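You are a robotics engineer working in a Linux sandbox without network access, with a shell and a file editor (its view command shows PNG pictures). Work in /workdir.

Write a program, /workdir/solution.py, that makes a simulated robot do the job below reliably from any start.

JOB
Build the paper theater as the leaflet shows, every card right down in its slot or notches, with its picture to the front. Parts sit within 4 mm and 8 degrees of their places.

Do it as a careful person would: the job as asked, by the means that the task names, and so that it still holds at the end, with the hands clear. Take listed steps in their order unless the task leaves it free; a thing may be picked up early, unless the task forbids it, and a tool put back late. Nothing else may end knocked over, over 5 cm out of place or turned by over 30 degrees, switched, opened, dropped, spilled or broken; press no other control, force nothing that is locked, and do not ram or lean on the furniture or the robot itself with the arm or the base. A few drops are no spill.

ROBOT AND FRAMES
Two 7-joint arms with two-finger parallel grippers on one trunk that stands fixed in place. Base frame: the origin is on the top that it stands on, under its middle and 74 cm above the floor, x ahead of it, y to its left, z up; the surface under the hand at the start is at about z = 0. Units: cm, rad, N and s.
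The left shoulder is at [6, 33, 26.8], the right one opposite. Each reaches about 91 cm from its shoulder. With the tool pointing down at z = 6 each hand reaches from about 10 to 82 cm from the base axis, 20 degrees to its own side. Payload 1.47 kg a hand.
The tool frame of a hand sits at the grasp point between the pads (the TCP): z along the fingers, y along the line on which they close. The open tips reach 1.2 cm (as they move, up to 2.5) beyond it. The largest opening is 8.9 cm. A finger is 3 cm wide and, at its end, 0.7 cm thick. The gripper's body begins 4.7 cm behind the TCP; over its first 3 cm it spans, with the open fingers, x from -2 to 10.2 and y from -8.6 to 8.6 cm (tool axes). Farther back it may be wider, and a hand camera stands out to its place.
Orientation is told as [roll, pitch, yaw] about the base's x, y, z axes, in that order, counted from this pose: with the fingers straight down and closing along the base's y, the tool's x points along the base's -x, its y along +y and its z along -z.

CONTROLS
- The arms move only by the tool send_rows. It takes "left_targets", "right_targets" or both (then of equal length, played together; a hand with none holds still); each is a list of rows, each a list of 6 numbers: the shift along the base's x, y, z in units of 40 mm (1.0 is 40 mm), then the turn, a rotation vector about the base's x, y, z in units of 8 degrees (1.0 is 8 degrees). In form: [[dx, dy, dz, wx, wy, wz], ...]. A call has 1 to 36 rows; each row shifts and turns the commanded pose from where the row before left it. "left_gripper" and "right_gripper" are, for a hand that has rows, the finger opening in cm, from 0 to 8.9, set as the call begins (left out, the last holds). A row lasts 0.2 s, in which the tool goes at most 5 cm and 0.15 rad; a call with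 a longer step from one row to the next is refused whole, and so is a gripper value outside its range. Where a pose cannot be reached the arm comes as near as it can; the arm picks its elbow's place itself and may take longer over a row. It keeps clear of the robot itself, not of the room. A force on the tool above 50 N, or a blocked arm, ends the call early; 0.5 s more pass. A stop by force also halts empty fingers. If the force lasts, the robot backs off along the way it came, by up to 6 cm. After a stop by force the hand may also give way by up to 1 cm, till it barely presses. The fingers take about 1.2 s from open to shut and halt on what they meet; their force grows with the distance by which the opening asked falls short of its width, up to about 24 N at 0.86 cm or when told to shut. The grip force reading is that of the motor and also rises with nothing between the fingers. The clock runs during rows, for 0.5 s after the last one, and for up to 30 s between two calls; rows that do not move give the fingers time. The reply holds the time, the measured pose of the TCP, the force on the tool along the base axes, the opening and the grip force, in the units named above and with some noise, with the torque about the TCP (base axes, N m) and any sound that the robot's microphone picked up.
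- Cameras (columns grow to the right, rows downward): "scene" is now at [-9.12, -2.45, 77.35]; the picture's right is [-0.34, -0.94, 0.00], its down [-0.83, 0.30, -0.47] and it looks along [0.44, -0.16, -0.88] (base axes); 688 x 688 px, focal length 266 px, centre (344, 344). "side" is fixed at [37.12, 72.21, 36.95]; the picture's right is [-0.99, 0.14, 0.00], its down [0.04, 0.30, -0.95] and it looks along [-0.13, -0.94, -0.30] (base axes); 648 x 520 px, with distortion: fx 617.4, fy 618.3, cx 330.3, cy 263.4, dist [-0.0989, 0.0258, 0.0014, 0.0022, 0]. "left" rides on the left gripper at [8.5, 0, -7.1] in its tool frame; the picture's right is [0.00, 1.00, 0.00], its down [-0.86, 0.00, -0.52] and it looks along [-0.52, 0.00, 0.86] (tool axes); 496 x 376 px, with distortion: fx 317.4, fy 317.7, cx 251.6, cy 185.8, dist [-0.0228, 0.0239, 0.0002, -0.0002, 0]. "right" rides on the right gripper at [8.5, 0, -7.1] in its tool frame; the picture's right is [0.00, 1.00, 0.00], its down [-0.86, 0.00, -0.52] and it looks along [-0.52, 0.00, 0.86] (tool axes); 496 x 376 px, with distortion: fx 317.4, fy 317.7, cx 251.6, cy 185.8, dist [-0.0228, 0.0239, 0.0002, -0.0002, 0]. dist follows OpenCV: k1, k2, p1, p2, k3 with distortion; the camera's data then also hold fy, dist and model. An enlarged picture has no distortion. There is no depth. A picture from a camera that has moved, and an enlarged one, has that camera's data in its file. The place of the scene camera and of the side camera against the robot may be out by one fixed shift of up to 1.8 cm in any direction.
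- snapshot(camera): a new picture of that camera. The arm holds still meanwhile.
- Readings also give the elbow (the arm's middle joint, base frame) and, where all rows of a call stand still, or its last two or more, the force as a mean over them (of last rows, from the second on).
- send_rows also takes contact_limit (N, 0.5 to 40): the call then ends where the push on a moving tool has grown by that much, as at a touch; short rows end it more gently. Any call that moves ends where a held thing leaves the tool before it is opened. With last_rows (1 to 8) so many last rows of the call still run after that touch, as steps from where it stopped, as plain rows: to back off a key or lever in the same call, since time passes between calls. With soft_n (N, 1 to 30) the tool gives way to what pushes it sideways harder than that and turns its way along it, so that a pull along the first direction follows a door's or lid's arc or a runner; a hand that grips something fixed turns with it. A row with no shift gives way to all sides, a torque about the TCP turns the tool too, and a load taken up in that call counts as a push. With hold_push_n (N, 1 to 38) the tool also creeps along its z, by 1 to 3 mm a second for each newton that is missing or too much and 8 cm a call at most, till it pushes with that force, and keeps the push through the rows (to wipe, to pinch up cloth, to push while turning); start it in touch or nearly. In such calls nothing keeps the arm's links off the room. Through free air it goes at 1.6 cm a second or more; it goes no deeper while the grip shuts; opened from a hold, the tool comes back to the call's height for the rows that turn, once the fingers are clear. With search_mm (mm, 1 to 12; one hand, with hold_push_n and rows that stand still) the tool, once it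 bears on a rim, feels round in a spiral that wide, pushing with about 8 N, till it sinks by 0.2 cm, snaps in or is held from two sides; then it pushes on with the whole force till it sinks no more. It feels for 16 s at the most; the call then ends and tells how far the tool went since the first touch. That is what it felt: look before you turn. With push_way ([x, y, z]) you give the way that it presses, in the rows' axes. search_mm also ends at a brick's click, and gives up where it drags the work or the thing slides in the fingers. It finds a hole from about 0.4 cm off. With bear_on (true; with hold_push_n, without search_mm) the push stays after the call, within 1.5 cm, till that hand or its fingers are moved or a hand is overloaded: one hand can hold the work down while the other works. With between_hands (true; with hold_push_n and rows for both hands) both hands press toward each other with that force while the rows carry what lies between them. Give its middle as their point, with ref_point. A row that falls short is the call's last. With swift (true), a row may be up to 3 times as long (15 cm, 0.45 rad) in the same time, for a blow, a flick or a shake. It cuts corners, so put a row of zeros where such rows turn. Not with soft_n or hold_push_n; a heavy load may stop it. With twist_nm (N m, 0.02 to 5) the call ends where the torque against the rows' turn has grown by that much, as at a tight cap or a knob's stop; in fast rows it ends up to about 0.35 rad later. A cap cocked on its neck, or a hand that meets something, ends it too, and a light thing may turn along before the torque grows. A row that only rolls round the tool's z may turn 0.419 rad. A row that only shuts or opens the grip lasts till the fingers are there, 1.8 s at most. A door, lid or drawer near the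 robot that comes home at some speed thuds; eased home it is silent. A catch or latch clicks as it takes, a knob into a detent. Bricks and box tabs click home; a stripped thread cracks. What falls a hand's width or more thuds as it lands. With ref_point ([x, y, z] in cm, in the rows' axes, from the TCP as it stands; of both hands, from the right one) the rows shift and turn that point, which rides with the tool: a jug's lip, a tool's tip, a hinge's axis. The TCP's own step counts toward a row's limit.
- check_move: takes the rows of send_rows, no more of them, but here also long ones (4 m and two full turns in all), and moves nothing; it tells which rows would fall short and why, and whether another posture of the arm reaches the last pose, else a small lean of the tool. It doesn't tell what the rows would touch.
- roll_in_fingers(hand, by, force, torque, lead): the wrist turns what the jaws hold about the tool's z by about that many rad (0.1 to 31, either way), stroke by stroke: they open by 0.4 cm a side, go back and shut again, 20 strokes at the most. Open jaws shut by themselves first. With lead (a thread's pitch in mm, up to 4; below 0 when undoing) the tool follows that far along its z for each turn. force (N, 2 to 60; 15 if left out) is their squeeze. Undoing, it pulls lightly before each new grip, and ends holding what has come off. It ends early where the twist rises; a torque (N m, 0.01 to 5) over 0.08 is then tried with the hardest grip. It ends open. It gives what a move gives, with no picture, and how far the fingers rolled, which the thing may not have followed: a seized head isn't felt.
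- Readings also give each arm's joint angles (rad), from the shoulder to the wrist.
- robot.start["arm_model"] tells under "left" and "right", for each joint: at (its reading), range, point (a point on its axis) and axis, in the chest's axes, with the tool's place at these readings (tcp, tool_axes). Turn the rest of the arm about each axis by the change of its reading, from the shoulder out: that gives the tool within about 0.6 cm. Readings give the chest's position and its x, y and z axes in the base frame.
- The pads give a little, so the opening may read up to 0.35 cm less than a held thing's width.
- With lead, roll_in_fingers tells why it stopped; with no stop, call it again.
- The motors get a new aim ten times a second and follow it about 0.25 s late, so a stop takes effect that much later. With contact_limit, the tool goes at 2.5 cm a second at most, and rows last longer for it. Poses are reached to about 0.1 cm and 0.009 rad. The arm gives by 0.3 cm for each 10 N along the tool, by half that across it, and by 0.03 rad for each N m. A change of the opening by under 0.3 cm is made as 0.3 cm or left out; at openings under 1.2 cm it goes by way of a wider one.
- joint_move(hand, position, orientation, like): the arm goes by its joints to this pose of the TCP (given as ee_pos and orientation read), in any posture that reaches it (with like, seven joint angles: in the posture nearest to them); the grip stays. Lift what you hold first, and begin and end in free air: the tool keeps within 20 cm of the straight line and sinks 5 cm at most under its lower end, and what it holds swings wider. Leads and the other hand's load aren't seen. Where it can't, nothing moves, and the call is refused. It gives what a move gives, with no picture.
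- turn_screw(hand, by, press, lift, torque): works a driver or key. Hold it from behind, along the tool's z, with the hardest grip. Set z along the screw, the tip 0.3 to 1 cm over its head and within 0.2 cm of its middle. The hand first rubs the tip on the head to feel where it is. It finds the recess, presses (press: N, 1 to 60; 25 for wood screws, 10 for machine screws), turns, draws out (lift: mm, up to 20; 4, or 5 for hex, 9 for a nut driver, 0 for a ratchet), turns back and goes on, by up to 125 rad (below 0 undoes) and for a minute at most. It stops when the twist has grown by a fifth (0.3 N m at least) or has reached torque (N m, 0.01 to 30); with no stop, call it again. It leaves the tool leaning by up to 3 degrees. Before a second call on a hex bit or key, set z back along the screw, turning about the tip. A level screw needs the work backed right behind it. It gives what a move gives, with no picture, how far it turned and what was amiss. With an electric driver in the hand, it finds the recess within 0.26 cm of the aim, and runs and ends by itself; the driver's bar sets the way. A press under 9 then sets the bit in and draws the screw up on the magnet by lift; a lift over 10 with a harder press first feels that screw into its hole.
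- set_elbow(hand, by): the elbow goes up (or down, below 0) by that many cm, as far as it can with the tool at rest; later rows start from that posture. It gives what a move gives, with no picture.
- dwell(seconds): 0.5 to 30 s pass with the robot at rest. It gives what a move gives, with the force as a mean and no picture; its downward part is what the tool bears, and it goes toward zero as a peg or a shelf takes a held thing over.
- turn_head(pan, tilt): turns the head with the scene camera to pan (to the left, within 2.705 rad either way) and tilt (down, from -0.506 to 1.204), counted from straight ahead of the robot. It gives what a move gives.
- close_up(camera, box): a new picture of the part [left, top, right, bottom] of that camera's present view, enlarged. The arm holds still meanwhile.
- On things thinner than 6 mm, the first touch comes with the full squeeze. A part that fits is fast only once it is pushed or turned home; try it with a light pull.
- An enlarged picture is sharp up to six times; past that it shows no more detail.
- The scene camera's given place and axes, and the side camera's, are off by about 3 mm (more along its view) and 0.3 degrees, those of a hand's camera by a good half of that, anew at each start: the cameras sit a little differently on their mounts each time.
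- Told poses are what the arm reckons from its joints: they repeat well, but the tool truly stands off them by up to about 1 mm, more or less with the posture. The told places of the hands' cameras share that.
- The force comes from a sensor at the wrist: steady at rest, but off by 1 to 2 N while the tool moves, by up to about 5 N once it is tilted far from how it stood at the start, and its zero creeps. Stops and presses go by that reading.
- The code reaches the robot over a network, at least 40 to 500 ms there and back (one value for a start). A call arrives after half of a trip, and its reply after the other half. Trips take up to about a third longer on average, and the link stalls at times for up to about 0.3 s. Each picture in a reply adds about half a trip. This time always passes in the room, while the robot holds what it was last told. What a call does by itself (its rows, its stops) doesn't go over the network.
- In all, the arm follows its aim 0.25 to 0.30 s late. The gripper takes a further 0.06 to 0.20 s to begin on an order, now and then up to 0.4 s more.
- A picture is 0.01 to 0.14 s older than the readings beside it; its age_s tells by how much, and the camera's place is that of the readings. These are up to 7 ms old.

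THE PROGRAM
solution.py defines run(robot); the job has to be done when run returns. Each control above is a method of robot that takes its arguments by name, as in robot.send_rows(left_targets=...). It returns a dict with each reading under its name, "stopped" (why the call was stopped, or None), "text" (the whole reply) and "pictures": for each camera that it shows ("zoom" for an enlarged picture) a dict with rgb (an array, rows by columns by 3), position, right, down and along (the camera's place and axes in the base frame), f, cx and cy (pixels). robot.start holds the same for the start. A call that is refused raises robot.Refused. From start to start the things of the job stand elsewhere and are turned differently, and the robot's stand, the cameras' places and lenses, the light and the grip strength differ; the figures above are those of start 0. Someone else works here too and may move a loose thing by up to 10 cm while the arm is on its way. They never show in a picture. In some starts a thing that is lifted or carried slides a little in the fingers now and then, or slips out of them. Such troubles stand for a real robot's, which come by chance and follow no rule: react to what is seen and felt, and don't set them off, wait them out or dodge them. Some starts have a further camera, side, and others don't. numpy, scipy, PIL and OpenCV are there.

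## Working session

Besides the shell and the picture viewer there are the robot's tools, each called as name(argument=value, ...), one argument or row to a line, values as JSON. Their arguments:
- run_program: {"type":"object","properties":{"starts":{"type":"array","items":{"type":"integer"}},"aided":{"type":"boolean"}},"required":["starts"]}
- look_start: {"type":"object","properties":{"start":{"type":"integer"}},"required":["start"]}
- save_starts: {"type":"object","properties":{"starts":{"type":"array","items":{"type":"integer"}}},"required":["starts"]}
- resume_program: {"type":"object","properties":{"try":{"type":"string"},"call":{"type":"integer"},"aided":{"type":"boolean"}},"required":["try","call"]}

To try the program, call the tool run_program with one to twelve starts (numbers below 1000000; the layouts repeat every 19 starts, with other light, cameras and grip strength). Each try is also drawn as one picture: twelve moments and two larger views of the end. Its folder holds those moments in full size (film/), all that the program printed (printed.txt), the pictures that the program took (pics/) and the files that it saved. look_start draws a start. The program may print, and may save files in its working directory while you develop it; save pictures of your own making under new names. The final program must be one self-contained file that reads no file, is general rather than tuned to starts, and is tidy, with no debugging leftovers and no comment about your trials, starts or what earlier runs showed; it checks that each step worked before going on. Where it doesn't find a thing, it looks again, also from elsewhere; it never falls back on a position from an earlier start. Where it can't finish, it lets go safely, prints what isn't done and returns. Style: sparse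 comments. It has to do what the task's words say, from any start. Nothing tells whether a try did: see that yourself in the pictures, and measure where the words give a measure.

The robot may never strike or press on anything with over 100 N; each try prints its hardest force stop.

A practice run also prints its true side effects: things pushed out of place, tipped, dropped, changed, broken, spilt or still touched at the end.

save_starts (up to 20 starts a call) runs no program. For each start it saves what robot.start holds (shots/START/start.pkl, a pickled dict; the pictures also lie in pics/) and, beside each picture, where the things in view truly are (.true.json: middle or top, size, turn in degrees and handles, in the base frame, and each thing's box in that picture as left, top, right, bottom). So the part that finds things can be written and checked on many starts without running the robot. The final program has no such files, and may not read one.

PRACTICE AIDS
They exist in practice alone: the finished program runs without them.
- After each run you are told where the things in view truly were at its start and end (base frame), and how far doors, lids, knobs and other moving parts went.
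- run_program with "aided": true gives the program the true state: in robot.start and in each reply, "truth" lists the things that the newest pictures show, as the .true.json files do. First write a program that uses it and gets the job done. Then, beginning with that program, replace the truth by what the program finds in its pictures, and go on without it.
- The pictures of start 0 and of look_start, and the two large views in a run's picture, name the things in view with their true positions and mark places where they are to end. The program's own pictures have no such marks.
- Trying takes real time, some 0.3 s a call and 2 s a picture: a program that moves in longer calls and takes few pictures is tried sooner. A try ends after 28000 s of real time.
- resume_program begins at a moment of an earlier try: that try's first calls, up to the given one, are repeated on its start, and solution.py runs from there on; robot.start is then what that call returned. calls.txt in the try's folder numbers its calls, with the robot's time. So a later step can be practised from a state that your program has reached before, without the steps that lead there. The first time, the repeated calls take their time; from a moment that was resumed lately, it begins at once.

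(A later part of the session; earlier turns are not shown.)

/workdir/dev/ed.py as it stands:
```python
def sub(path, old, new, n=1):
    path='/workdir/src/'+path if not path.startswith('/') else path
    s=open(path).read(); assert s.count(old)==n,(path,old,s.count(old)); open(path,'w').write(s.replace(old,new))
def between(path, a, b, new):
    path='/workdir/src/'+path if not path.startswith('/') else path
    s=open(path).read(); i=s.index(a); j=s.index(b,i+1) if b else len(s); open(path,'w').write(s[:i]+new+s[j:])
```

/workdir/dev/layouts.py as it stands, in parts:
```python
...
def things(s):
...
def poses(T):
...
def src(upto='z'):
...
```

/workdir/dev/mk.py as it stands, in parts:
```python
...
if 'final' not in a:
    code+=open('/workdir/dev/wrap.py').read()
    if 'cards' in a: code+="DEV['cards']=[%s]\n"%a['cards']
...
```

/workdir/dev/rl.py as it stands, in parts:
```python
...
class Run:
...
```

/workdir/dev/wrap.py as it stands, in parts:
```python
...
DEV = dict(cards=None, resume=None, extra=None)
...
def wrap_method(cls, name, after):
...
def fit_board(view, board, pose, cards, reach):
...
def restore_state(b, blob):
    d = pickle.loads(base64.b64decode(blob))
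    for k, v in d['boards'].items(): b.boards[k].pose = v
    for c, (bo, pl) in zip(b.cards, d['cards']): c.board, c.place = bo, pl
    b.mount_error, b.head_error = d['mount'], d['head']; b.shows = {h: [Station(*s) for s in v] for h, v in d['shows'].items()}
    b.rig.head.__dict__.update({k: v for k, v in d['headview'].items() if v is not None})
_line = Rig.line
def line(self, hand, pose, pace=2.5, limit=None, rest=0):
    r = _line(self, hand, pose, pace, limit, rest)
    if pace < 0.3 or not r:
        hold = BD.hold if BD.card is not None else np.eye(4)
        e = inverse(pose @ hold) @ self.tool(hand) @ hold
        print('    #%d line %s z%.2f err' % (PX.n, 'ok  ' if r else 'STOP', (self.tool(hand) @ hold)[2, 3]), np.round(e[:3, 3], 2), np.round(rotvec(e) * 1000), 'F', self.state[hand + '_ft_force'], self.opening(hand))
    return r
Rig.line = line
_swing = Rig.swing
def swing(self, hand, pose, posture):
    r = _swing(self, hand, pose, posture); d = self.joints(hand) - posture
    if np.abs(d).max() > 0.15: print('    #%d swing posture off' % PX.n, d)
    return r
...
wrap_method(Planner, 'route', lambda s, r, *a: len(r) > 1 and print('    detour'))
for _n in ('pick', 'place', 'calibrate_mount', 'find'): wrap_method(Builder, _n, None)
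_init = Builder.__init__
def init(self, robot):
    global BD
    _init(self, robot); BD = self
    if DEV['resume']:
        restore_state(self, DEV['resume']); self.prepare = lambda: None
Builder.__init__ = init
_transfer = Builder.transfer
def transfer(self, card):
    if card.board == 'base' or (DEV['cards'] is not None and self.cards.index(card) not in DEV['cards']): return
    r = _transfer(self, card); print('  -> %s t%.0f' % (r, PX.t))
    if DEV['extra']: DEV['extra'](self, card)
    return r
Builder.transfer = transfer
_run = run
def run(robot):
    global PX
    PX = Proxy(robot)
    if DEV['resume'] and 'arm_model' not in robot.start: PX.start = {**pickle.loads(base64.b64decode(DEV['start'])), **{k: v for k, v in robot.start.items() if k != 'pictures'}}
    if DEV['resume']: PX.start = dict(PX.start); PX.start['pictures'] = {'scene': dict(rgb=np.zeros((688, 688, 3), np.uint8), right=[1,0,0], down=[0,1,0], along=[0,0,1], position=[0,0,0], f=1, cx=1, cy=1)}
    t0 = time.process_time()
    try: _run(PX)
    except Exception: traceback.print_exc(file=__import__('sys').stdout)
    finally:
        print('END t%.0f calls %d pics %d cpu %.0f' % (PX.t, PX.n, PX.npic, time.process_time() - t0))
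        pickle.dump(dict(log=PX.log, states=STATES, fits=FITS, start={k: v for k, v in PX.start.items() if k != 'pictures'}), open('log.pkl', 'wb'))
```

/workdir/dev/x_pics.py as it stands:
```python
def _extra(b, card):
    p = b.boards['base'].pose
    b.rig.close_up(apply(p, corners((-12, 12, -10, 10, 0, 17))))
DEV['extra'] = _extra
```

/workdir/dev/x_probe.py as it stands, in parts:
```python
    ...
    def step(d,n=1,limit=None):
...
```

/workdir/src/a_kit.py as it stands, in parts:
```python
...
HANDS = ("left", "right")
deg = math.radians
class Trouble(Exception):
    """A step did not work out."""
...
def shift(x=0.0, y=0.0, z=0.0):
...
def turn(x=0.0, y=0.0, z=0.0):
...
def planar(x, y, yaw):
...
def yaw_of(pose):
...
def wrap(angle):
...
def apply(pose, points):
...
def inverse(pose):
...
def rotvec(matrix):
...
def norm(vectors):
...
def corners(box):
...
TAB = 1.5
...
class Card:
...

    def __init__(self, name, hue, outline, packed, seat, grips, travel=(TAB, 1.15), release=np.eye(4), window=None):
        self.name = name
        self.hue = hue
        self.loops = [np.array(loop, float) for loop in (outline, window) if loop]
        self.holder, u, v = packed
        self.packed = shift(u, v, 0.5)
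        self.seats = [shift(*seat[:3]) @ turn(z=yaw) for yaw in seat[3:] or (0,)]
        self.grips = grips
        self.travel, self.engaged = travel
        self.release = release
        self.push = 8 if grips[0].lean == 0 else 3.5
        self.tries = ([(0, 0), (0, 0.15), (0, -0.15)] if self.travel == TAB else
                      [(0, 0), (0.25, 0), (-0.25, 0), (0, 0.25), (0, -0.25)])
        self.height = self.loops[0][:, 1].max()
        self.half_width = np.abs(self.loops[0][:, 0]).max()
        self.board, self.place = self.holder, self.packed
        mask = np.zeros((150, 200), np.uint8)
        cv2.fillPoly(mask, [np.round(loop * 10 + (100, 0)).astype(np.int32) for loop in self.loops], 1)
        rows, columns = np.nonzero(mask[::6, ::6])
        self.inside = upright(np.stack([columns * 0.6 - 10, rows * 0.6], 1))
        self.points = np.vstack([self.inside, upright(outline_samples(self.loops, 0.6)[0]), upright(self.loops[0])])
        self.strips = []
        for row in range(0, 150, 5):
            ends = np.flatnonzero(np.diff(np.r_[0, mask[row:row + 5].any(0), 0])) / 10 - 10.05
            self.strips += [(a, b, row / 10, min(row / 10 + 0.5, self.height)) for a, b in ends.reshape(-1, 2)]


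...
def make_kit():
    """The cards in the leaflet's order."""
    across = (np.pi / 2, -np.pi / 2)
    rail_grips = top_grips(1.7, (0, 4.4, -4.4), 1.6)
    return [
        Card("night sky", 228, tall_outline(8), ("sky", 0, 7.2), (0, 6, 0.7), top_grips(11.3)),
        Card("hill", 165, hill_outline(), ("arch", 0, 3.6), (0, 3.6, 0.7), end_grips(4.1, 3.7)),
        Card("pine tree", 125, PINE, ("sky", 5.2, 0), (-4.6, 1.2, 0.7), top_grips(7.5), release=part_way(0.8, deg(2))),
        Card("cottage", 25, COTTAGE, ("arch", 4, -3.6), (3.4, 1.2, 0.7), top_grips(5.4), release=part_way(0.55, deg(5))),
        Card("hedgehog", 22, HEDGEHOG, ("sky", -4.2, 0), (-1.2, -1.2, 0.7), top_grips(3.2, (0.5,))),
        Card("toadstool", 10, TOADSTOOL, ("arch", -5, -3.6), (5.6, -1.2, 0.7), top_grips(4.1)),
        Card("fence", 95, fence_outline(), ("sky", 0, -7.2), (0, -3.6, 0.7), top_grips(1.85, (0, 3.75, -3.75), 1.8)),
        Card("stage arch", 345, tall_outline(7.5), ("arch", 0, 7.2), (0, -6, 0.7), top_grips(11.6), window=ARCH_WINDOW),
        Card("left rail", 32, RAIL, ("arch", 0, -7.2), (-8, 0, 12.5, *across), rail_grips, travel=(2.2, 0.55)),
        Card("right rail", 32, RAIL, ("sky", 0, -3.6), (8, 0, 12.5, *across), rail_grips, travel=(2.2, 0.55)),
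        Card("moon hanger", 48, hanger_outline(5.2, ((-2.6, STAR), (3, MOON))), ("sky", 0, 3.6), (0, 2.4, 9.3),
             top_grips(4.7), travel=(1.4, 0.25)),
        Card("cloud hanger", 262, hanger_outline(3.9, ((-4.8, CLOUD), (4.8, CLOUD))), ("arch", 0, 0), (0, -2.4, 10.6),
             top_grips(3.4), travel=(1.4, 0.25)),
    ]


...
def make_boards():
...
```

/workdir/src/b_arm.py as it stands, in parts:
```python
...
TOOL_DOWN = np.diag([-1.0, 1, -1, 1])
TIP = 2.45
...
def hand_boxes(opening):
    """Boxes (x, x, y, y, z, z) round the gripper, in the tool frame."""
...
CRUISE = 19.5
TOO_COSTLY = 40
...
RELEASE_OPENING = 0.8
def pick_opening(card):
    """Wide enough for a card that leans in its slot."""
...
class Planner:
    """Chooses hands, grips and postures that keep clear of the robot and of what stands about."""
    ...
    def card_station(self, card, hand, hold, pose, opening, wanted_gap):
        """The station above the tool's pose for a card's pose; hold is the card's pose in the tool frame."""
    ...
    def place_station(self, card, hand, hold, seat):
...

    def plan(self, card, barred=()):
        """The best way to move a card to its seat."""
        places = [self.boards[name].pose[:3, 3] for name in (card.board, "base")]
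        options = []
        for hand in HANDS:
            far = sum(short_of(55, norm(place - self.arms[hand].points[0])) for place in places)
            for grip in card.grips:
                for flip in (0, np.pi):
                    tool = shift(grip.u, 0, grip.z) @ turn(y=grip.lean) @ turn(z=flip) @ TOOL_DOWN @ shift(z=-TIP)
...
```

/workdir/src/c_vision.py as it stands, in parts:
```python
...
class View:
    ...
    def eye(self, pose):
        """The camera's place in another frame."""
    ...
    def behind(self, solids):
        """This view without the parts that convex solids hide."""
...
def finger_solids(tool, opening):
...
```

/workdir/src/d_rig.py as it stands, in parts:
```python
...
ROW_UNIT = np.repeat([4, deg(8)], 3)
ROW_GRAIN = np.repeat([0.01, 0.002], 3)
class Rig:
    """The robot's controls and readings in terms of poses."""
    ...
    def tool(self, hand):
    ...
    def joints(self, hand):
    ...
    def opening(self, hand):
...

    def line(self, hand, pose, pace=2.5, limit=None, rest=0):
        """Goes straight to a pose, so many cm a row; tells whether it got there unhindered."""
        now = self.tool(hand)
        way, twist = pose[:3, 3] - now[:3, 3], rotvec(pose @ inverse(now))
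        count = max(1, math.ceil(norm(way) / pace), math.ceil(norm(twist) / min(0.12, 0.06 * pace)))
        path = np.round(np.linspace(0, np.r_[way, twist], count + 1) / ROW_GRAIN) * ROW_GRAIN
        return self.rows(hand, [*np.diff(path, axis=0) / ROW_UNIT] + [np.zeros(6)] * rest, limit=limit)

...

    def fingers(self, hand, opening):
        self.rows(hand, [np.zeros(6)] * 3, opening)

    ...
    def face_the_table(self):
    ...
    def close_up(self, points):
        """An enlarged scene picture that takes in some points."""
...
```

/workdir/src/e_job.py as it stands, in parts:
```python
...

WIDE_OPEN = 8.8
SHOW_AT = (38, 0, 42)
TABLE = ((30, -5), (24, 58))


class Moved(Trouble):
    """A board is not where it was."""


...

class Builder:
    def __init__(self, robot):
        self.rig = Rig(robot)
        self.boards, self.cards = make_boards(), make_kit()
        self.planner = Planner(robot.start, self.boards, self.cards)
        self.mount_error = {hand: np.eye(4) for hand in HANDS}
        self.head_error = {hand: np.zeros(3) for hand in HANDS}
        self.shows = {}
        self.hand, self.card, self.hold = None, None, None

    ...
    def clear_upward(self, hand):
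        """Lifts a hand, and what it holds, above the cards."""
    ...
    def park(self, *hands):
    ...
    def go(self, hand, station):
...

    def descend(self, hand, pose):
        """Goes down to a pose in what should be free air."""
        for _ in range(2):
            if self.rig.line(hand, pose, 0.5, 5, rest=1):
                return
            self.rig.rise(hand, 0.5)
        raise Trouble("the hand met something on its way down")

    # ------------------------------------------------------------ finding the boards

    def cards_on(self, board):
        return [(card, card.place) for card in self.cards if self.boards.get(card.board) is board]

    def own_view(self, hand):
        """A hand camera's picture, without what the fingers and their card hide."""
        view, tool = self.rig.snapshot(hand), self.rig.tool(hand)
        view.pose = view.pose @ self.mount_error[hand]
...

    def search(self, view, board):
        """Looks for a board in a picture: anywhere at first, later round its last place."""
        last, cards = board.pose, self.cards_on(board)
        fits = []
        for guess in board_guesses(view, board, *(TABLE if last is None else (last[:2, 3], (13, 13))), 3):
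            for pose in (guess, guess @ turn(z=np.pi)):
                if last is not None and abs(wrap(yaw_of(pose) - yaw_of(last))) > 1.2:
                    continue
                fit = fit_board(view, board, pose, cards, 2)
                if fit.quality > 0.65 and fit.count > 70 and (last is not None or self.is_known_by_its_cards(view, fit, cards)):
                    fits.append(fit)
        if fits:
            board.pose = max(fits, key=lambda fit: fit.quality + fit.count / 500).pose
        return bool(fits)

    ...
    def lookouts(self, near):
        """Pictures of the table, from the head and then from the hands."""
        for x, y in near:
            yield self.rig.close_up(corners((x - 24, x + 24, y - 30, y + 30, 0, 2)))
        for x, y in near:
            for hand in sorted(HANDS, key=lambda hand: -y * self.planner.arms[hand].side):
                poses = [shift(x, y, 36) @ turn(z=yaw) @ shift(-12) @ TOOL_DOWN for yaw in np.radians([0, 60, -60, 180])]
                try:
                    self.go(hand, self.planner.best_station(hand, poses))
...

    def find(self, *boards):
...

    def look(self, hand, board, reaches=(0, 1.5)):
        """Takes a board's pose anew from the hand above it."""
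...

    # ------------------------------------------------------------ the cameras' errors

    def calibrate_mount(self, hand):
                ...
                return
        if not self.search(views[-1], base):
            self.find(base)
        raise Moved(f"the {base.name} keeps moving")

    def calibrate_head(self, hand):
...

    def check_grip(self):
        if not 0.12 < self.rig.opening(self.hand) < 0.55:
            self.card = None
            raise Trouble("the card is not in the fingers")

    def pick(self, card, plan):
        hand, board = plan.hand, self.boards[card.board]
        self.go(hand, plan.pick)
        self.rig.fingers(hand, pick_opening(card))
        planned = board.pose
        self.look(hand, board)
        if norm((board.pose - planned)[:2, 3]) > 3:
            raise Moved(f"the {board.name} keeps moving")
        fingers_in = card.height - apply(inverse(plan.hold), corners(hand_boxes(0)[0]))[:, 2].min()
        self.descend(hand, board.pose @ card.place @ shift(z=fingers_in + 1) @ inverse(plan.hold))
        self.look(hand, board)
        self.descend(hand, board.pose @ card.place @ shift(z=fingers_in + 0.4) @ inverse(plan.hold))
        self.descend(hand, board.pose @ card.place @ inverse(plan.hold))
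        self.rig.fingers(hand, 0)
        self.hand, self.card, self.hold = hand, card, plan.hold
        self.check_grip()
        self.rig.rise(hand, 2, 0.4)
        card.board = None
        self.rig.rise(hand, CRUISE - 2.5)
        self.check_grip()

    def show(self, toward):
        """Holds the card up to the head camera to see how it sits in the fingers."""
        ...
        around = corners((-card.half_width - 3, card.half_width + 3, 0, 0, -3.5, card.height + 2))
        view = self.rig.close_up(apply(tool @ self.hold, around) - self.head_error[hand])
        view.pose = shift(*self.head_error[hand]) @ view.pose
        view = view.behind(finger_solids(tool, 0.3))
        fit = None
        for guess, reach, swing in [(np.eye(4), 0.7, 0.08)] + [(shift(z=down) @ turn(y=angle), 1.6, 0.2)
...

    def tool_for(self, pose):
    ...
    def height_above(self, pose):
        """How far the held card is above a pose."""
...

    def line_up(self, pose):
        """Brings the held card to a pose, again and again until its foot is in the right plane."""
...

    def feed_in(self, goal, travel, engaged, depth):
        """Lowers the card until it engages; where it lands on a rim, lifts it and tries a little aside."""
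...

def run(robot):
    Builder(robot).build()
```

```bash
cd /workdir/runs/008_start11/pics; python3 /workdir/dev/mont.py /tmp/m1.png 4 376 311_left.png 313_left.png 349_left.png 352_left.png 377_right.png 379_right.png 402_right.png 404_right.png 430_left.png 432_left.png 332_zoom.png 438_zoom.png; python3 /workdir/dev/mont.py /tmp/m2.png 2 700 438_zoom.png /workdir/pics/leaf.png
```

```text
(no output)
```

View /tmp/m1.png

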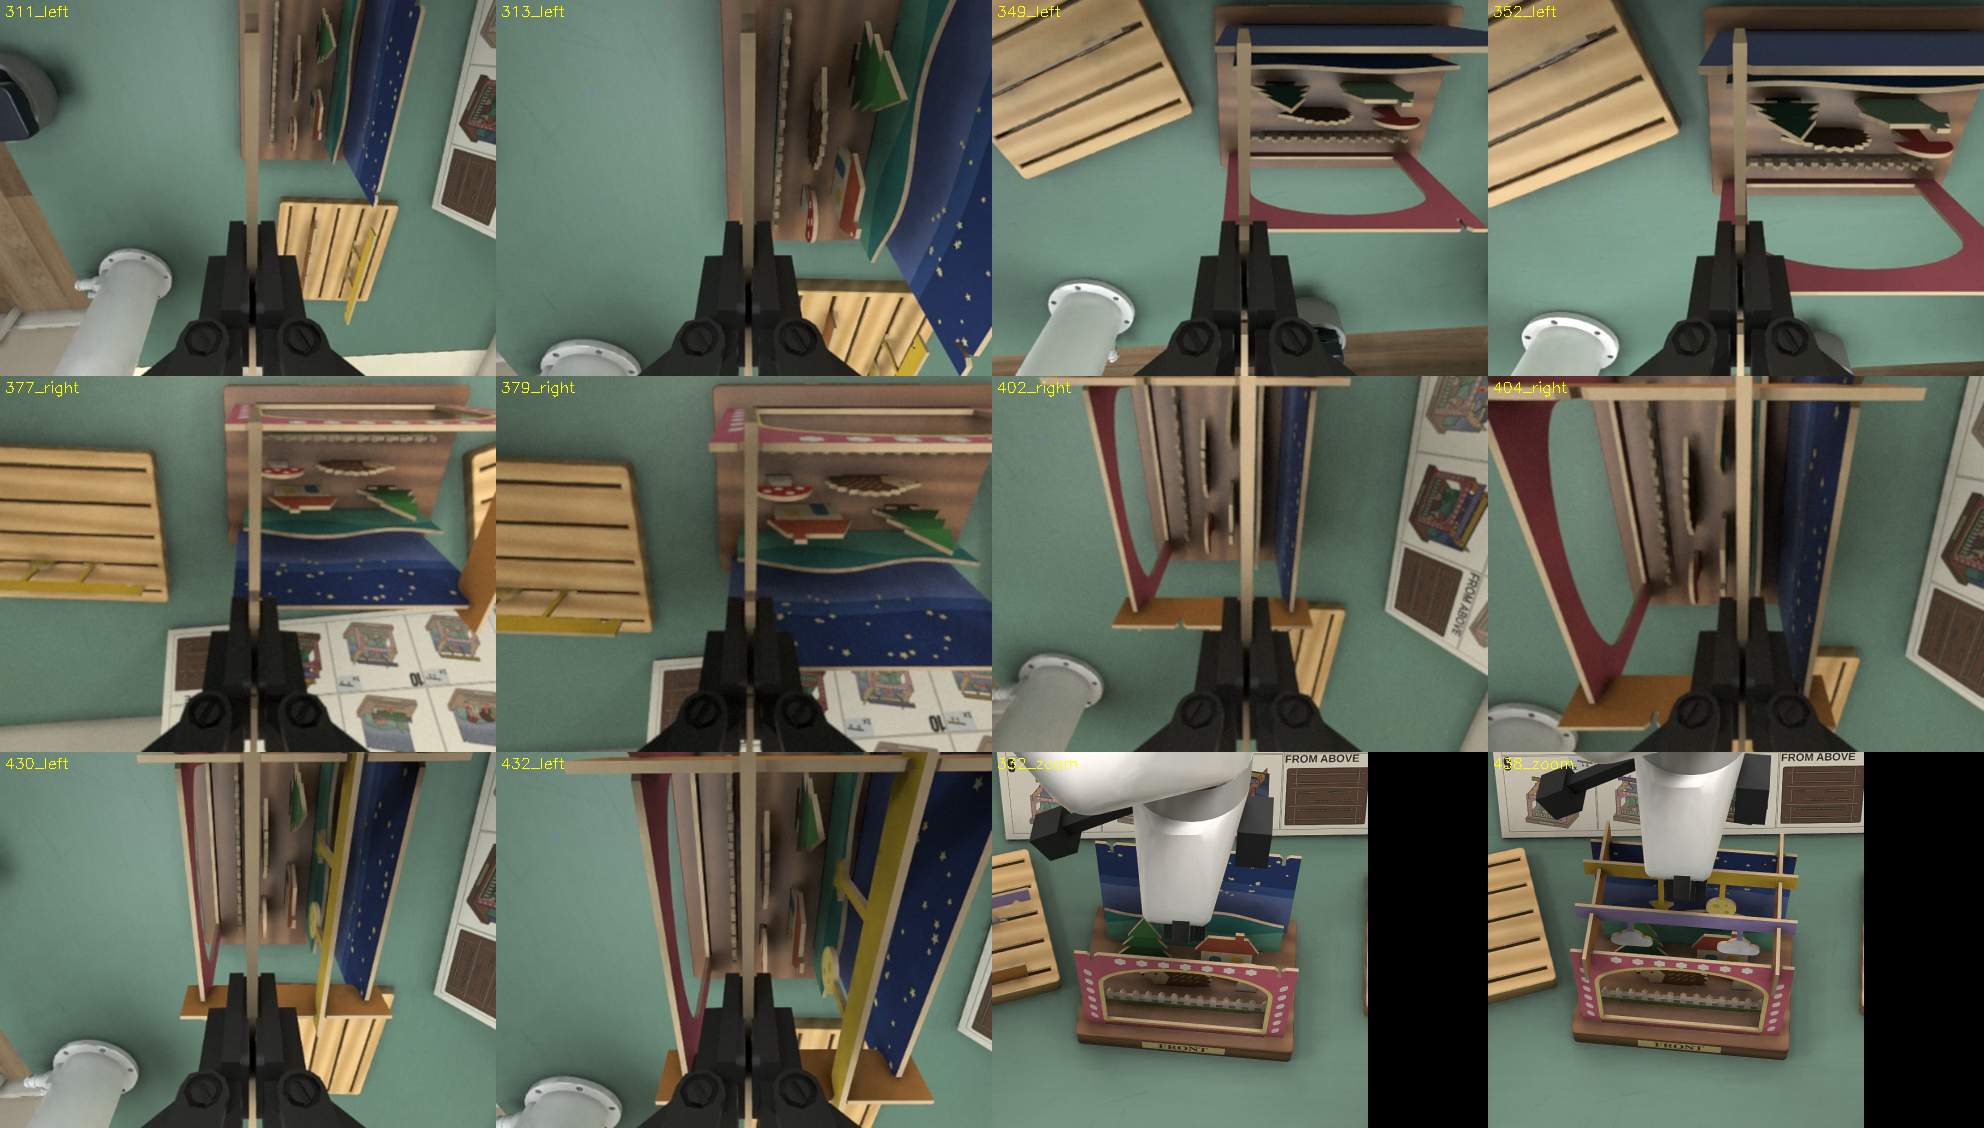

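View /tmp/m2.png

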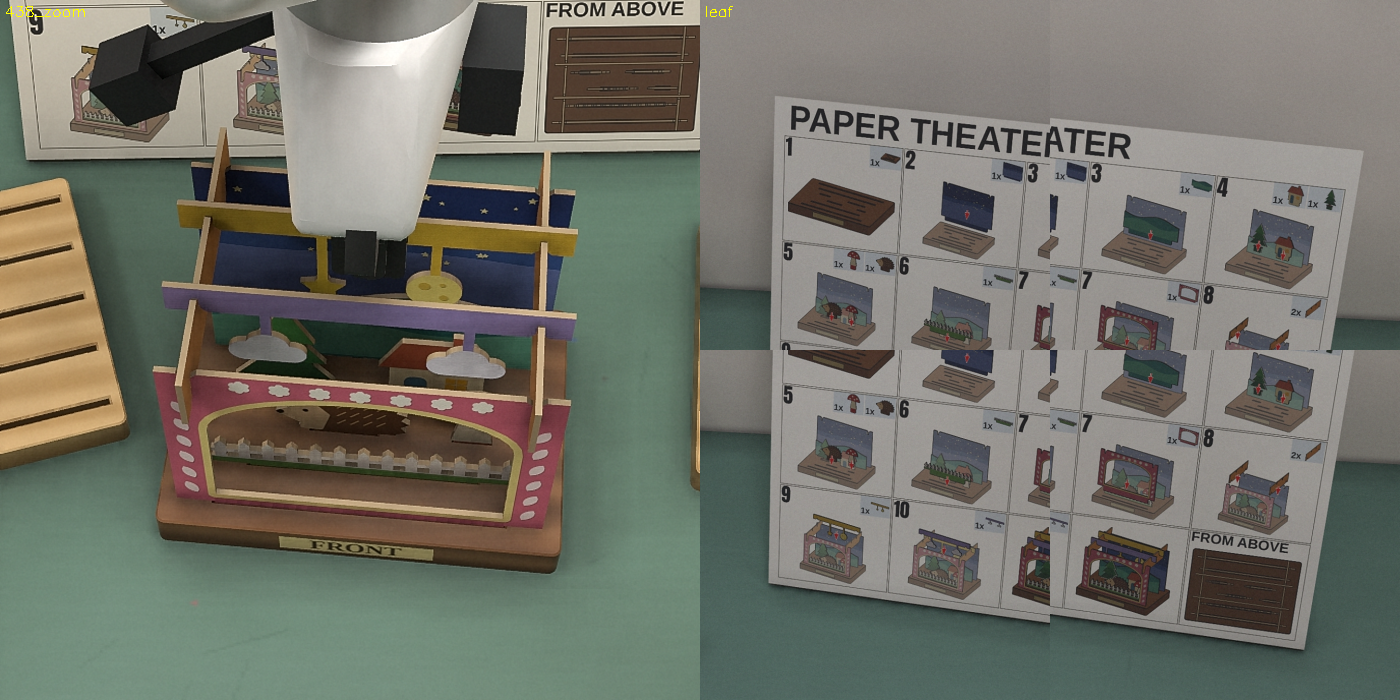

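```bash
cd /workdir; ls -la runs/008*/ runs/008*/film | head -40; python3 - <<'EOF'
import sys; sys.path.insert(0,'/workdir/dev')
from rl import *
R=Run('008')
for n,name,k,r in R.log[-4:]:
    print(n,name,{a:b for a,b in r.items() if a not in('text','truth','pictures')}.keys())
    print(r['text'][:900])
    if 'truth' in r: print(r['truth'][:3] if isinstance(r['truth'],list) else r['truth'])
EOF
```

```text
runs/008_start11/:
total 2484
drwxr-xr-x 4 agent agent    4096 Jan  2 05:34 .
drwxr-xr-x 9 agent agent    4096 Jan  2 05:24 ..
-rw-r--r-- 1 agent agent    8341 Jan  1  1970 calls.txt
drwxr-xr-x 2 agent agent    4096 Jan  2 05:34 film
-rw-r--r-- 1 agent agent 1039704 Jan  1  1970 film.png
-rw-r--r-- 1 agent agent 1390258 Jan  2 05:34 log.pkl
drwxr-xr-x 2 agent agent    4096 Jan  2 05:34 pics
-rw-r--r-- 1 agent agent    4179 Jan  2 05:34 printed.txt
-rw-r--r-- 1 agent agent   71451 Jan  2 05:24 solution.py

runs/008_start11/film:
total 1852
drwxr-xr-x 2 agent agent   4096 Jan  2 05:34 .
drwxr-xr-x 4 agent agent   4096 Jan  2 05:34 ..
-rw-r--r-- 1 agent agent 178236 Jan  1  1970 00_0s.png
-rw-r--r-- 1 agent agent 147443 Jan  1  1970 01_27s.png
-rw-r--r-- 1 agent agent 167169 Jan  1  1970 02_65s.png
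-rw-r--r-- 1 agent agent 165749 Jan  1  1970 03_93s.png
-rw-r--r-- 1 agent agent 155689 Jan  1  1970 04_132s.png
-rw-r--r-- 1 agent agent 151847 Jan  1  1970 05_167s.png
-rw-r--r-- 1 agent agent 149943 Jan  1  1970 06_237s.png
-rw-r--r-- 1 agent agent 148795 Jan  1  1970 07_301s.png
-rw-r--r-- 1 agent agent 147387 Jan  1  1970 08_425s.png
-rw-r--r-- 1 agent agent 145798 Jan  1  1970 09_532s.png
-rw-r--r-- 1 agent agent 150398 Jan  1  1970 10_696s.png
-rw-r--r-- 1 agent agent 158627 Jan  1  1970 11_754s.png
135 send_rows dict_keys(['stopped', 't', 'left_ee_pos', 'left_orientation', 'left_ft_force', 'left_ft_torque', 'left_opening', 'left_grasp_force', 'left_joint angles', 'left_elbow', 'right_ee_pos', 'right_orientation', 'right_ft_force', 'right_ft_torque', 'right_opening', 'right_grasp_force', 'right_joint angles', 'right_elbow', "left joints allow a turn about the tool's z of", 'chest position', 'chest axes', 'head pan, tilt'])
t: 748.6
left_ee_pos: [33.53, -1.16, 19.74]
left_orientation: [0.002, -0.002, -1.67]
left_ft_force: [-0.7, -0.1, 0.3]
left_ft_torque: [0.02, -0.1, -0.01]
left_opening: 0.8
left_grasp_force: 0.0
left_joint angles: [0.843, -0.07, 0.049, 2.211, 0.003, 0.997, 2.361]
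left_elbow: [7.89, 30.39, 56.4]
right_ee_pos: [15.24, -60.73, 43.36]
right_orientation: [0.004, 0.004, 1.892]
right_ft_force: [-0.9, 0.1, 0.1]
right_ft_torque: [-0.01, -0.14, 0.01]
right_opening: 0.8
right_grasp_force: 0.1
right_joint angles: [-1.203, -0.552, -0.026, 1.95, -0.017, 1.74, 0.021]
right_elbow: [2.0, -22.92, 54.5]
left joints allow a turn about the tool's z of: [5.411, -0.698]
chest position: [-0.02, -0.01, 26.8]
chest axes: [[1.0, 0.0, 0.0], [0.0, 1.0, 0.0], [0.0, 0.0, 1.0]]
head pan, tilt: [0.0, 1.002]
[{'name': 'theater base', 'centre': [35.9, -1.4, 1.1], 'size': [21.0, 15.2, 2.2], 'yaw': -96.0, 'tilt': 0, 'foot_top_z': [0.0, 2.2]}, {'name': 'night sky card', 'centre': [41.9, -2.0, 7.7], 'size': [19.0, 0.3, 14.0], 'yaw': -96.0, 'tilt': 0, 'foot_top_z': [0.7, 14.7]}, {'name': 'hill card', 'centre': [39.5, -1.8, 4.5], 'size': [17.6, 0.3, 7.5], 'yaw': -96.0, 'tilt': 0, 'foot_top_z': [0.7, 8.2]}]
136 send_rows dict_keys(['stopped', 't', 'left_ee_pos', 'left_orientation', 'left_ft_force', 'left_ft_torque', 'left_opening', 'left_grasp_force', 'left_joint angles', 'left_elbow', 'right_ee_pos', 'right_orientation', 'right_ft_force', 'right_ft_torque', 'right_opening', 'right_grasp_force', 'right_joint angles', 'right_elbow', "left joints allow a turn about the tool's z of", 'chest position', 'chest axes', 'head pan, tilt'])
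t: 749.8
left_ee_pos: [33.56, -1.21, 22.19]
left_orientation: [0.002, 0.0, -1.67]
left_ft_force: [-0.6, -0.1, 0.2]
left_ft_torque: [0.01, -0.09, 0.0]
left_opening: 0.8
left_grasp_force: 0.0
left_joint angles: [0.84, -0.093, 0.052, 2.164, 0.003, 1.07, 2.36]
left_elbow: [7.5, 31.01, 56.5]
right_ee_pos: [15.24, -60.73, 43.36]
right_orientation: [0.004, 0.004, 1.892]
right_ft_force: [-0.8, 0.2, -0.2]
right_ft_torque: [-0.03, -0.13, 0.01]
right_opening: 0.8
right_grasp_force: 0.1
right_joint angles: [-1.203, -0.552, -0.026, 1.95, -0.017, 1.74, 0.021]
right_elbow: [2.0, -22.92, 54.5]
left joints allow a turn about the tool's z of: [5.411, -0.698]
chest position: [-0.02, -0.01, 26.8]
chest axes: [[1.0, 0.0, 0.0], [0.0, 1.0, 0.0], [0.0, 0.0, 1.0]]
head pan, tilt: [0.0, 1.002]
[{'name': 'theater base', 'centre': [35.9, -1.4, 1.1], 'size': [21.0, 15.2, 2.2], 'yaw': -96.0, 'tilt': 0, 'foot_top_z': [0.0, 2.2]}, {'name': 'night sky card', 'centre': [41.9, -2.0, 7.7], 'size': [19.0, 0.3, 14.0], 'yaw': -96.0, 'tilt': 0, 'foot_top_z': [0.7, 14.7]}, {'name': 'hill card', 'centre': [39.5, -1.8, 4.5], 'size': [17.6, 0.3, 7.5], 'yaw': -96.0, 'tilt': 0, 'foot_top_z': [0.7, 8.2]}]
137 close_up dict_keys(['stopped', '5.98 times; it has an f, cx and cy of its own'])
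5.98 times; it has an f, cx and cy of its own
[{'name': 'theater base', 'centre': [35.9, -1.4, 1.1], 'size': [21.0, 15.2, 2.2], 'yaw': -96.0, 'tilt': 0, 'foot_top_z': [0.0, 2.2]}, {'name': 'night sky card', 'centre': [41.9, -2.0, 7.7], 'size': [19.0, 0.3, 14.0], 'yaw': -96.0, 'tilt': 0, 'foot_top_z': [0.7, 14.7]}, {'name': 'hill card', 'centre': [39.5, -1.8, 4.5], 'size': [17.6, 0.3, 7.5], 'yaw': -96.0, 'tilt': 0, 'foot_top_z': [0.7, 8.2]}]
138 joint_move dict_keys(['stopped', 't', 'left_ee_pos', 'left_orientation', 'left_ft_force', 'left_ft_torque', 'left_opening', 'left_grasp_force', 'left_joint angles', 'left_elbow', 'right_ee_pos', 'right_orientation', 'right_ft_force', 'right_ft_torque', 'right_opening', 'right_grasp_force', 'right_joint angles', 'right_elbow', 'chest position', 'chest axes', 'head pan, tilt'])
t: 754.1
left_ee_pos: [15.15, 60.74, 43.35]
left_orientation: [0.001, -0.002, -1.89]
left_ft_force: [-0.6, 0.0, 0.1]
left_ft_torque: [0.0, -0.09, 0.0]
left_opening: 0.8
left_grasp_force: 0.2
left_joint angles: [-1.204, -0.548, -0.031, 1.948, -0.014, 1.744, 0.019]
left_elbow: [1.99, 23.03, 54.49]
right_ee_pos: [15.24, -60.73, 43.36]
right_orientation: [0.004, 0.004, 1.892]
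right_ft_force: [-0.8, 0.4, -0.1]
right_ft_torque: [-0.06, -0.12, 0.02]
right_opening: 0.8
right_grasp_force: 0.1
right_joint angles: [-1.203, -0.552, -0.026, 1.95, -0.017, 1.74, 0.021]
right_elbow: [2.0, -22.92, 54.5]
chest position: [-0.02, -0.01, 26.8]
chest axes: [[1.0, 0.0001, 0.0], [-0.0001, 1.0, 0.0], [0.0, 0.0, 1.0]]
head pan, tilt: [0.0, 1.002]
[{'name': 'theater base', 'centre': [35.9, -1.4, 1.1], 'size': [21.0, 15.2, 2.2], 'yaw': -96.0, 'tilt': 0, 'foot_top_z': [0.0, 2.2]}, {'name': 'night sky card', 'centre': [41.9, -2.0, 7.7], 'size': [19.0, 0.3, 14.0], 'yaw': -96.0, 'tilt': 0, 'foot_top_z': [0.7, 14.7]}, {'name': 'hill card', 'centre': [39.5, -1.8, 4.5], 'size': [17.6, 0.3, 7.5], 'yaw': -96.0, 'tilt': 0, 'foot_top_z': [0.7, 8.2]}]
```

```bash
cd /workdir; python3 - <<'EOF'
import sys; sys.path.insert(0,'/workdir/dev')
from ed import *
between('d_rig.py','    def line(','    def fingers(','''    def line(self, hand, poses, pace=2.5, limit=None, rest=0):
        """Goes straight from pose to pose, so many cm a row; tells whether it got through unhindered."""
        rows = []
        for start, end in zip([self.tool(hand), *poses], poses):
            way, twist = end[:3, 3] - start[:3, 3], rotvec(end @ inverse(start))
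            count = max(1, math.ceil(norm(way) / pace), math.ceil(norm(twist) / min(0.12, 0.06 * pace)))
            path = np.round(np.linspace(0, np.r_[way, twist], count + 1) / ROW_GRAIN) * ROW_GRAIN
            rows.extend(np.diff(path, axis=0) / ROW_UNIT)
        return self.rows(hand, rows + [np.zeros(6)] * rest, limit=limit)

    def rise(self, hand, by, pace=2.5, limit=None):
        return self.line(hand, [shift(z=by) @ self.tool(hand)], pace, limit)

''')
between('e_job.py','    def descend(','    # ------------------------------------------------------------ finding','''    def descend(self, hand, pose, plumb=0.4):
        """Goes down to a pose in what should be free air; the last stretch is plumb, which settles the arm."""
        for _ in range(2):
            if self.rig.line(hand, [shift(z=plumb) @ pose, pose], 0.5, 5, rest=1):
                return
            self.rig.rise(hand, 0.5)
        raise Trouble("the hand met something on its way down")

''')
sub('e_job.py','''            yield self.rig.close_up(corners((x - 24, x + 24, y - 30, y + 30, 0, 2)))
''','''            yield self.head_view(corners((x - 24, x + 24, y - 30, y + 30, 0, 2)), HANDS[0])
''')
sub('e_job.py','''    def search(self, view, board):''','''    def head_view(self, points, hand):
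        """An enlarged picture from the head, placed as a hand's readings have it."""
        view = self.rig.close_up(points - self.head_error[hand])
        view.pose = shift(*self.head_error[hand]) @ view.pose
        return view

    def search(self, view, board):''')
sub('e_job.py','''        view = self.rig.close_up(apply(tool @ self.hold, around) - self.head_error[hand])
        view.pose = shift(*self.head_error[hand]) @ view.pose
        view = view.behind(finger_solids(tool, 0.3))
''','''        view = self.head_view(apply(tool @ self.hold, around), hand).behind(finger_solids(tool, 0.3))
''')
between('e_job.py','    def look(self','    # ------------------------------------------------------------ the cameras','''    def look(self, hand, board):
        """Takes a board's pose anew from the hand above it."""
        view, last = self.own_view(hand), board.pose
        for reach in (0, 1.5):
            fit = fit_board(view, board, last, self.cards_on(board), reach)
            if fit.quality > 0.7 and fit.count > 10:
                board.pose = fit.pose
                return
        raise Trouble(f"the {board.name} is not where it was")

''')
between('e_job.py','class Moved(','class Builder','')
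sub('e_job.py','''        if not self.search(views[-1], base):
            self.find(base)
        raise Moved(f"the {base.name} keeps moving")
''','''        raise Trouble(f"the {base.name} is not where it was")
''')
between('e_job.py','    def check_grip(','    def show(','''    def check_grip(self):
        if not 0.12 < self.rig.opening(self.hand) < 0.55:
            self.card = None
            raise Trouble("the card is not in the fingers")

    def pick(self, card, plan):
        hand, board = plan.hand, self.boards[card.board]
        self.go(hand, plan.pick)
        self.rig.fingers(hand, pick_opening(card))
        self.look(hand, board)
        fingers_in = card.height - apply(inverse(plan.hold), corners(hand_boxes(0)[0]))[:, 2].min()
        self.descend(hand, board.pose @ card.place @ shift(z=fingers_in + 1) @ inverse(plan.hold))
        self.look(hand, board)
        self.descend(hand, board.pose @ card.place @ inverse(plan.hold), fingers_in + 0.6)
        self.rig.fingers(hand, 0)
        self.hand, self.card, self.hold = hand, card, plan.hold
        self.check_grip()
        self.rig.rise(hand, 2, 0.4)
        self.check_grip()
        card.board = None
        self.rig.rise(hand, CRUISE - 2.5)
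        self.check_grip()

''')
between('e_job.py','    def line_up(','def run(robot)','''    def feed_in(self, goal, travel, beyond):
        """Pushes the card to a pose; where it lands on a rim, lifts it and tries a little aside."""
        hand, card = self.hand, self.card
        for aside in card.tries:
            path = [self.tool_for(goal @ shift(*aside, height)) for height in (travel + 0.6, -beyond)]
            self.rig.line(hand, path, 0.12, card.push)
            self.check_grip()
            above = self.height_above(goal)
            if above < SEATED:
                return above
            self.rig.rise(hand, max(travel + 1 - above, 0.5), 0.5)
        raise Trouble("the card does not go in")

    def place(self, seat):
        hand, card, base = self.hand, self.card, self.boards["base"]
        station = self.planner.place_station(card, hand, self.hold, seat)
        if station.cost > TOO_COSTLY:
            raise Trouble("the hand does not reach the card's place")
        self.go(hand, station)
        self.rig.rows(hand, [np.zeros(6)])
        self.check_grip()
        self.look(hand, base)
        early = card.release[2, 3]
        travel = card.travel - early
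        self.descend(hand, self.tool_for(base.pose @ seat @ card.release @ shift(z=travel + 1.2)))
        self.look(hand, base)
        above = early + self.feed_in(base.pose @ seat @ card.release, travel, 0 if early else 0.3)
        self.rig.fingers(hand, RELEASE_OPENING)
        card.board, card.place, self.card = "base", seat, None
        card.home = above < 0.15 and card.grips[0].lean == 0
        self.rig.rise(hand, 3, 0.6)
        self.clear_upward(hand)

    def press_home(self, card):
        """Presses on a card's top with shut fingertips, and feels whether it is right down."""
        base = self.boards["base"]
        hand, hold, station = self.planner.press_plan(card, {hand: self.rig.joints(hand) for hand in HANDS})
        self.go(hand, station)
        self.rig.fingers(hand, 0)
        self.look(hand, base)
        touching = base.pose @ card.place @ inverse(hold)
        self.descend(hand, shift(z=card.travel + 0.6) @ touching)
        self.rig.line(hand, [shift(z=height) @ touching for height in (card.travel + 0.3, -0.6)], 0.12, 4)
        above = self.rig.tool(hand)[2, 3] - touching[2, 3]
        self.rig.rise(hand, 2, 0.6)
        self.clear_upward(hand)
        if abs(above) > SEATED:
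            raise Trouble("the card is not right down in its place")
        card.home = True
        return above

    def transfer(self, card):
        if card.board == card.holder:
            self.plan = self.planner.plan(card)
            self.pick(card, self.plan)
        if self.card is card:
            self.show(self.plan.place.posture)
            self.place(self.plan.seat)
        if card.board != "base":
            raise Trouble("the card has dropped")
        if not card.home:
            self.press_home(card)

    def persist(self, step, *arguments):
        """Tries a step until it works, and finds the boards again in between."""
        for tries_left in reversed(range(5)):
            try:
                return step(*arguments)
            except Trouble:
                if not tries_left:
                    raise
                self.find(*self.boards.values())

    def prepare(self):
        self.park(*HANDS)
        self.rig.face_the_table()
        self.find(*self.boards.values())
        for hand in HANDS:
            self.persist(self.calibrate_mount, hand)
            self.persist(self.calibrate_head, hand)

    def build(self):
        self.prepare()
        for card in self.cards:
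            self.persist(self.transfer, card)
        self.park(*HANDS)


''')
sub('e_job.py','WIDE_OPEN = 8.8\n','WIDE_OPEN = 8.8\nSEATED = 0.3\n')
sub('e_job.py','self.hand, self.card, self.hold = None, None, None','self.plan, self.hand, self.card, self.hold = None, None, None, None')
sub('a_kit.py','travel=(TAB, 1.15)','travel=TAB')
sub('a_kit.py','self.travel, self.engaged = travel','self.travel = travel')
sub('a_kit.py','travel=(2.2, 0.55)','travel=2.2',2)
sub('a_kit.py','travel=(1.4, 0.25)','travel=1.4',2)
sub('a_kit.py','[(0, 0), (0, 0.15), (0, -0.15)]','[(0, 0), (0, 0.14), (0, -0.14), (0, 0.28), (0, -0.28)]')
sub('a_kit.py','''        self.board, self.place = self.holder, self.packed
''','''        self.crown = self.loops[0][self.loops[0][:, 1] > self.height - 0.005, 0].mean()
        self.board, self.place, self.home = self.holder, self.packed, False
''')
sub('b_arm.py','''    def plan(self, card, barred=()):''','''    def press_plan(self, card, joints):
        """The hand, the card's pose in its frame and the station for pressing on a card's highest point."""
        pose, options = self.boards["base"].pose @ card.place, []
        for hand in HANDS:
            for yaw in np.radians([0, 90, 180, 270]):
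                hold = inverse(shift(card.crown, 0, card.height) @ turn(z=yaw) @ TOOL_DOWN @ shift(z=-TIP))
                station = self.card_station(card, hand, hold, pose, 0, 0.5)
                if station.cost < TOO_COSTLY:
                    options.append((station.cost + 0.3 * norm(station.posture - joints[hand]), hand, hold, station))
        if not options:
            raise Trouble("no hand reaches the card's top")
        return min(options, key=lambda option: option[0])[1:]

    def plan(self, card, barred=()):''')
# dev wrapper
between('/workdir/dev/wrap.py','_line = Rig.line','_swing = Rig.swing','''_line = Rig.line
def line(self, hand, poses, pace=2.5, limit=None, rest=0):
    r = _line(self, hand, poses, pace, limit, rest)
    if pace < 0.3 or not r:
        hold = BD.hold if BD.card is not None else np.eye(4)
        e = inverse(poses[-1] @ hold) @ self.tool(hand) @ hold
        print('    #%d line %s z%.2f err' % (PX.n, 'ok  ' if r else 'STOP', (self.tool(hand) @ hold)[2, 3]), np.round(e[:3, 3], 2), np.round(rotvec(e) * 1000), 'F', self.state[hand + '_ft_force'], self.opening(hand))
    return r
Rig.line = line
''')
sub('/workdir/dev/wrap.py','> 0.15: print','> 0.4: print')
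sub('/workdir/dev/wrap.py',"for _n in ('pick', 'place', 'calibrate_mount', 'find'): wrap_method(Builder, _n, None)","""for _n in ('pick', 'place', 'calibrate_mount', 'find'): wrap_method(Builder, _n, None)
wrap_method(Builder, 'feed_in', lambda s, r, *a: print('  fed %.2f' % r))
wrap_method(Builder, 'press_home', lambda s, r, *a: print('  pressed %.2f' % r))
wrap_method(Planner, 'press_plan', lambda s, r, *a: print('  press with', r[0], 'yaw %.0f cost %.1f' % (math.degrees(yaw_of(inverse(r[1]) @ TOOL_DOWN)), r[2].cost)))
def report(truth):
    b = [t for t in truth if t['name'] == 'theater base']
    if not b: return print('NO BASE IN TRUTH')
    pose = planar(*b[0]['centre'][:2], deg(b[0]['yaw'])); out = []; bad = 0
    mine = BD.boards['base'].pose
    if mine is not None and abs(wrap(yaw_of(mine) - yaw_of(pose))) < deg(0.7) and norm((mine - pose)[:2, 3]) < 0.15: pose = planar(*b[0]['centre'][:2], yaw_of(mine))
    for c in BD.cards:
        want = apply(c.seats[0], (0, 0, c.height / 2)); key = 'notched rail' if 'rail' in c.name else c.name
        ts = [t for t in truth if t['name'].startswith(key)]
        if not ts: out.append(c.name + ' ?'); continue
        t = min(ts, key=lambda t: norm(apply(inverse(pose), t['centre']) - want)); e = apply(inverse(pose), t['centre']) - want
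        a = math.degrees(wrap(deg(t['yaw']) - yaw_of(pose @ c.seats[0]))); a = (a + 90) % 180 - 90 if 'rail' in c.name else a
        ok = norm(e) < 0.4 and abs(a) < 8 and t['tilt'] < 8; bad += not ok
        out.append('%s%s %.2f %.2f %.2f y%.0f t%d' % ('' if ok else 'BAD ', c.name.split()[0], *e, a, t['tilt']))
    print('TRUTH bad=%d:' % bad, ' | '.join(out))""")
sub('/workdir/dev/wrap.py',"""    if card.board == 'base' or (DEV""","""    if card.home or (DEV""")
sub('/workdir/dev/wrap.py',"print('  -> %s t%.0f' % (r, PX.t))","None")
sub('/workdir/dev/wrap.py',"c.board, c.place = bo, pl","c.board, c.place, c.home = bo, pl, bo == 'base'")
sub('/workdir/dev/wrap.py',"""    finally:
""","""    finally:
        try:
            BD.head_view(apply(BD.boards['base'].pose, corners((-12, 12, -10, 10, 0, 17))), 'left')
            if 'truth' in BD.rig.state: report(BD.rig.state['truth'])
        except Exception: traceback.print_exc(file=__import__('sys').stdout)
""")
open('/workdir/dev/x_pics.py','w').write('''def _extra(b, card):
    if card.name in ('stage arch', 'cloud hanger', 'night sky'):
        b.rig.fingers(b.hand, WIDE_OPEN); b.own_view(b.hand)
DEV['extra'] = _extra
''')
EOF
cat dev/t_plan.py; python3 - <<'EOF'
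import sys,time; sys.path.insert(0,'/workdir/dev')
from layouts import *
S=src('b')
print([(c.name,round(c.crown,2)) for c in S.make_kit()])
for s in range(19):
    B=S.make_boards(); C=S.make_kit(); P=S.Planner(start(s),B,C)
    for k,p in poses(things(s)).items(): B[k].pose=S.planar(*p)
    out=[]; t=time.time()
    for c in C[:4]:
        c.board,c.place='base',c.seats[0]
        if c is C[0]: continue
        try:
            h,hold,st=P.press_plan(c,{h:S.PARKED for h in S.HANDS}); out.append('%s %s %4.0f %.1f'%(c.name[:4],h[0],np.degrees(S.yaw_of(S.inverse(hold)@S.TOOL_DOWN)),st.cost))
        except S.Trouble as e: out.append(str(e))
    print(s,out,round(time.time()-t,1))
EOF
```

```text
import sys,time; sys.path.insert(0,'/workdir/dev')
from layouts import *
S=src('b'); np.set_printoptions(precision=2,suppress=True,linewidth=200)
for s in map(int,sys.argv[1:]):
    B=S.make_boards(); C=S.make_kit(); P=S.Planner(start(s),B,C)
    for k,v in poses(things(s)).items(): B[k].pose=S.planar(*v)
    t=time.time(); line=[]
    for c in C:
        try: p=P.plan(c)
        except S.Trouble as e: line.append(c.name+' FAIL'); c.board,c.place='base',c.seats[0]; continue
        tool=np.linalg.inv(p.hold); lean=np.degrees(np.arctan2(-tool[0,2],-tool[2,2]))
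        if p.cost>4.5 or s==0:
            line.append('\n     %s %s cost %.1f pick %.1f place %.1f lean %.0f u %.1f camx %.0f gaps %.2f %.2f'%(c.name,p.hand,p.cost,p.pick.cost,p.place.cost,lean,tool[0,3],tool[0,0],P.card_gap(p.pick.low,S.pick_opening(c),c),P.card_gap(p.place.low,.8,c)))
        else: line.append('%s%s%.0f'%(c.name[:2],p.hand[0].upper(),lean))
        c.board,c.place='base',p.seat
    print(s,'%.0fs'%(time.time()-t),' '.join(sorted(line,key=lambda l:l[0]=='\n')),flush=True)
[('night sky', np.float64(0.0)), ('hill', np.float64(2.2)), ('pine tree', np.float64(0.0)), ('cottage', np.float64(1.18)), ('hedgehog', np.float64(0.3)), ('toadstool', np.float64(0.0)), ('fence', np.float64(0.0)), ('stage arch', np.float64(0.0)), ('left rail', np.float64(0.0)), ('right rail', np.float64(0.0)), ('moon hanger', np.float64(0.0)), ('cloud hanger', np.float64(0.0))]
0 ['hill r  -90 0.0', 'pine r    0 0.0', 'cott r  -90 0.0'] 0.9
1 ['hill r  -90 0.0', 'pine r  -90 0.0', 'cott r  -90 0.0'] 1.1
2 ['hill l   90 0.0', 'pine r  -90 0.0', 'cott r  -90 0.0'] 0.9
3 ['hill l   90 0.0', 'pine l    0 0.0', 'cott l   90 0.0'] 1.0
4 ['hill l   90 2.5', 'pine r  180 0.0', 'cott l   90 0.0'] 0.9
5 ['hill r   90 0.0', 'pine r   90 0.0', 'cott r   90 0.0'] 1.0
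6 ['hill r  -90 0.0', 'pine r  -90 0.0', 'cott r  -90 0.0'] 1.1
7 ['hill l   90 0.0', 'pine l    0 0.0', 'cott l   90 0.0'] 1.1
8 ['hill l   90 0.0', 'pine l   90 0.0', 'cott l   90 0.0'] 1.1
9 ['hill r   90 0.0', 'pine r   90 0.0', 'cott r   90 0.0'] 0.9
10 ['hill r  -90 0.0', 'pine l  180 0.0', 'cott r  -90 0.0'] 1.0
11 ['hill r  -90 0.0', 'pine l  -90 0.0', 'cott r  -90 0.0'] 1.0
12 ['hill l  -90 0.0', 'pine l  -90 0.0', 'cott l  -90 0.0'] 0.9
13 ['hill l   90 0.0', 'pine l   90 0.8', 'cott l   90 0.0'] 0.8
14 ['hill r   90 0.0', 'pine r   90 0.0', 'cott r   90 0.0'] 0.9
15 ['hill r   90 0.0', 'pine r    0 0.0', 'cott r   90 0.0'] 1.0
16 ['hill r   90 0.0', 'pine r    0 0.0', 'cott r   90 0.0'] 1.0
17 ['hill r  -90 0.0', 'pine l  180 0.0', 'cott r  -90 0.0'] 0.9
18 ['hill r  -90 0.0', 'pine r  -90 0.0', 'cott r  -90 0.0'] 1.0
```

```bash
cd /workdir; python3 dev/mk.py extra=dev/x_pics.py
```

```text
1359 lines
```

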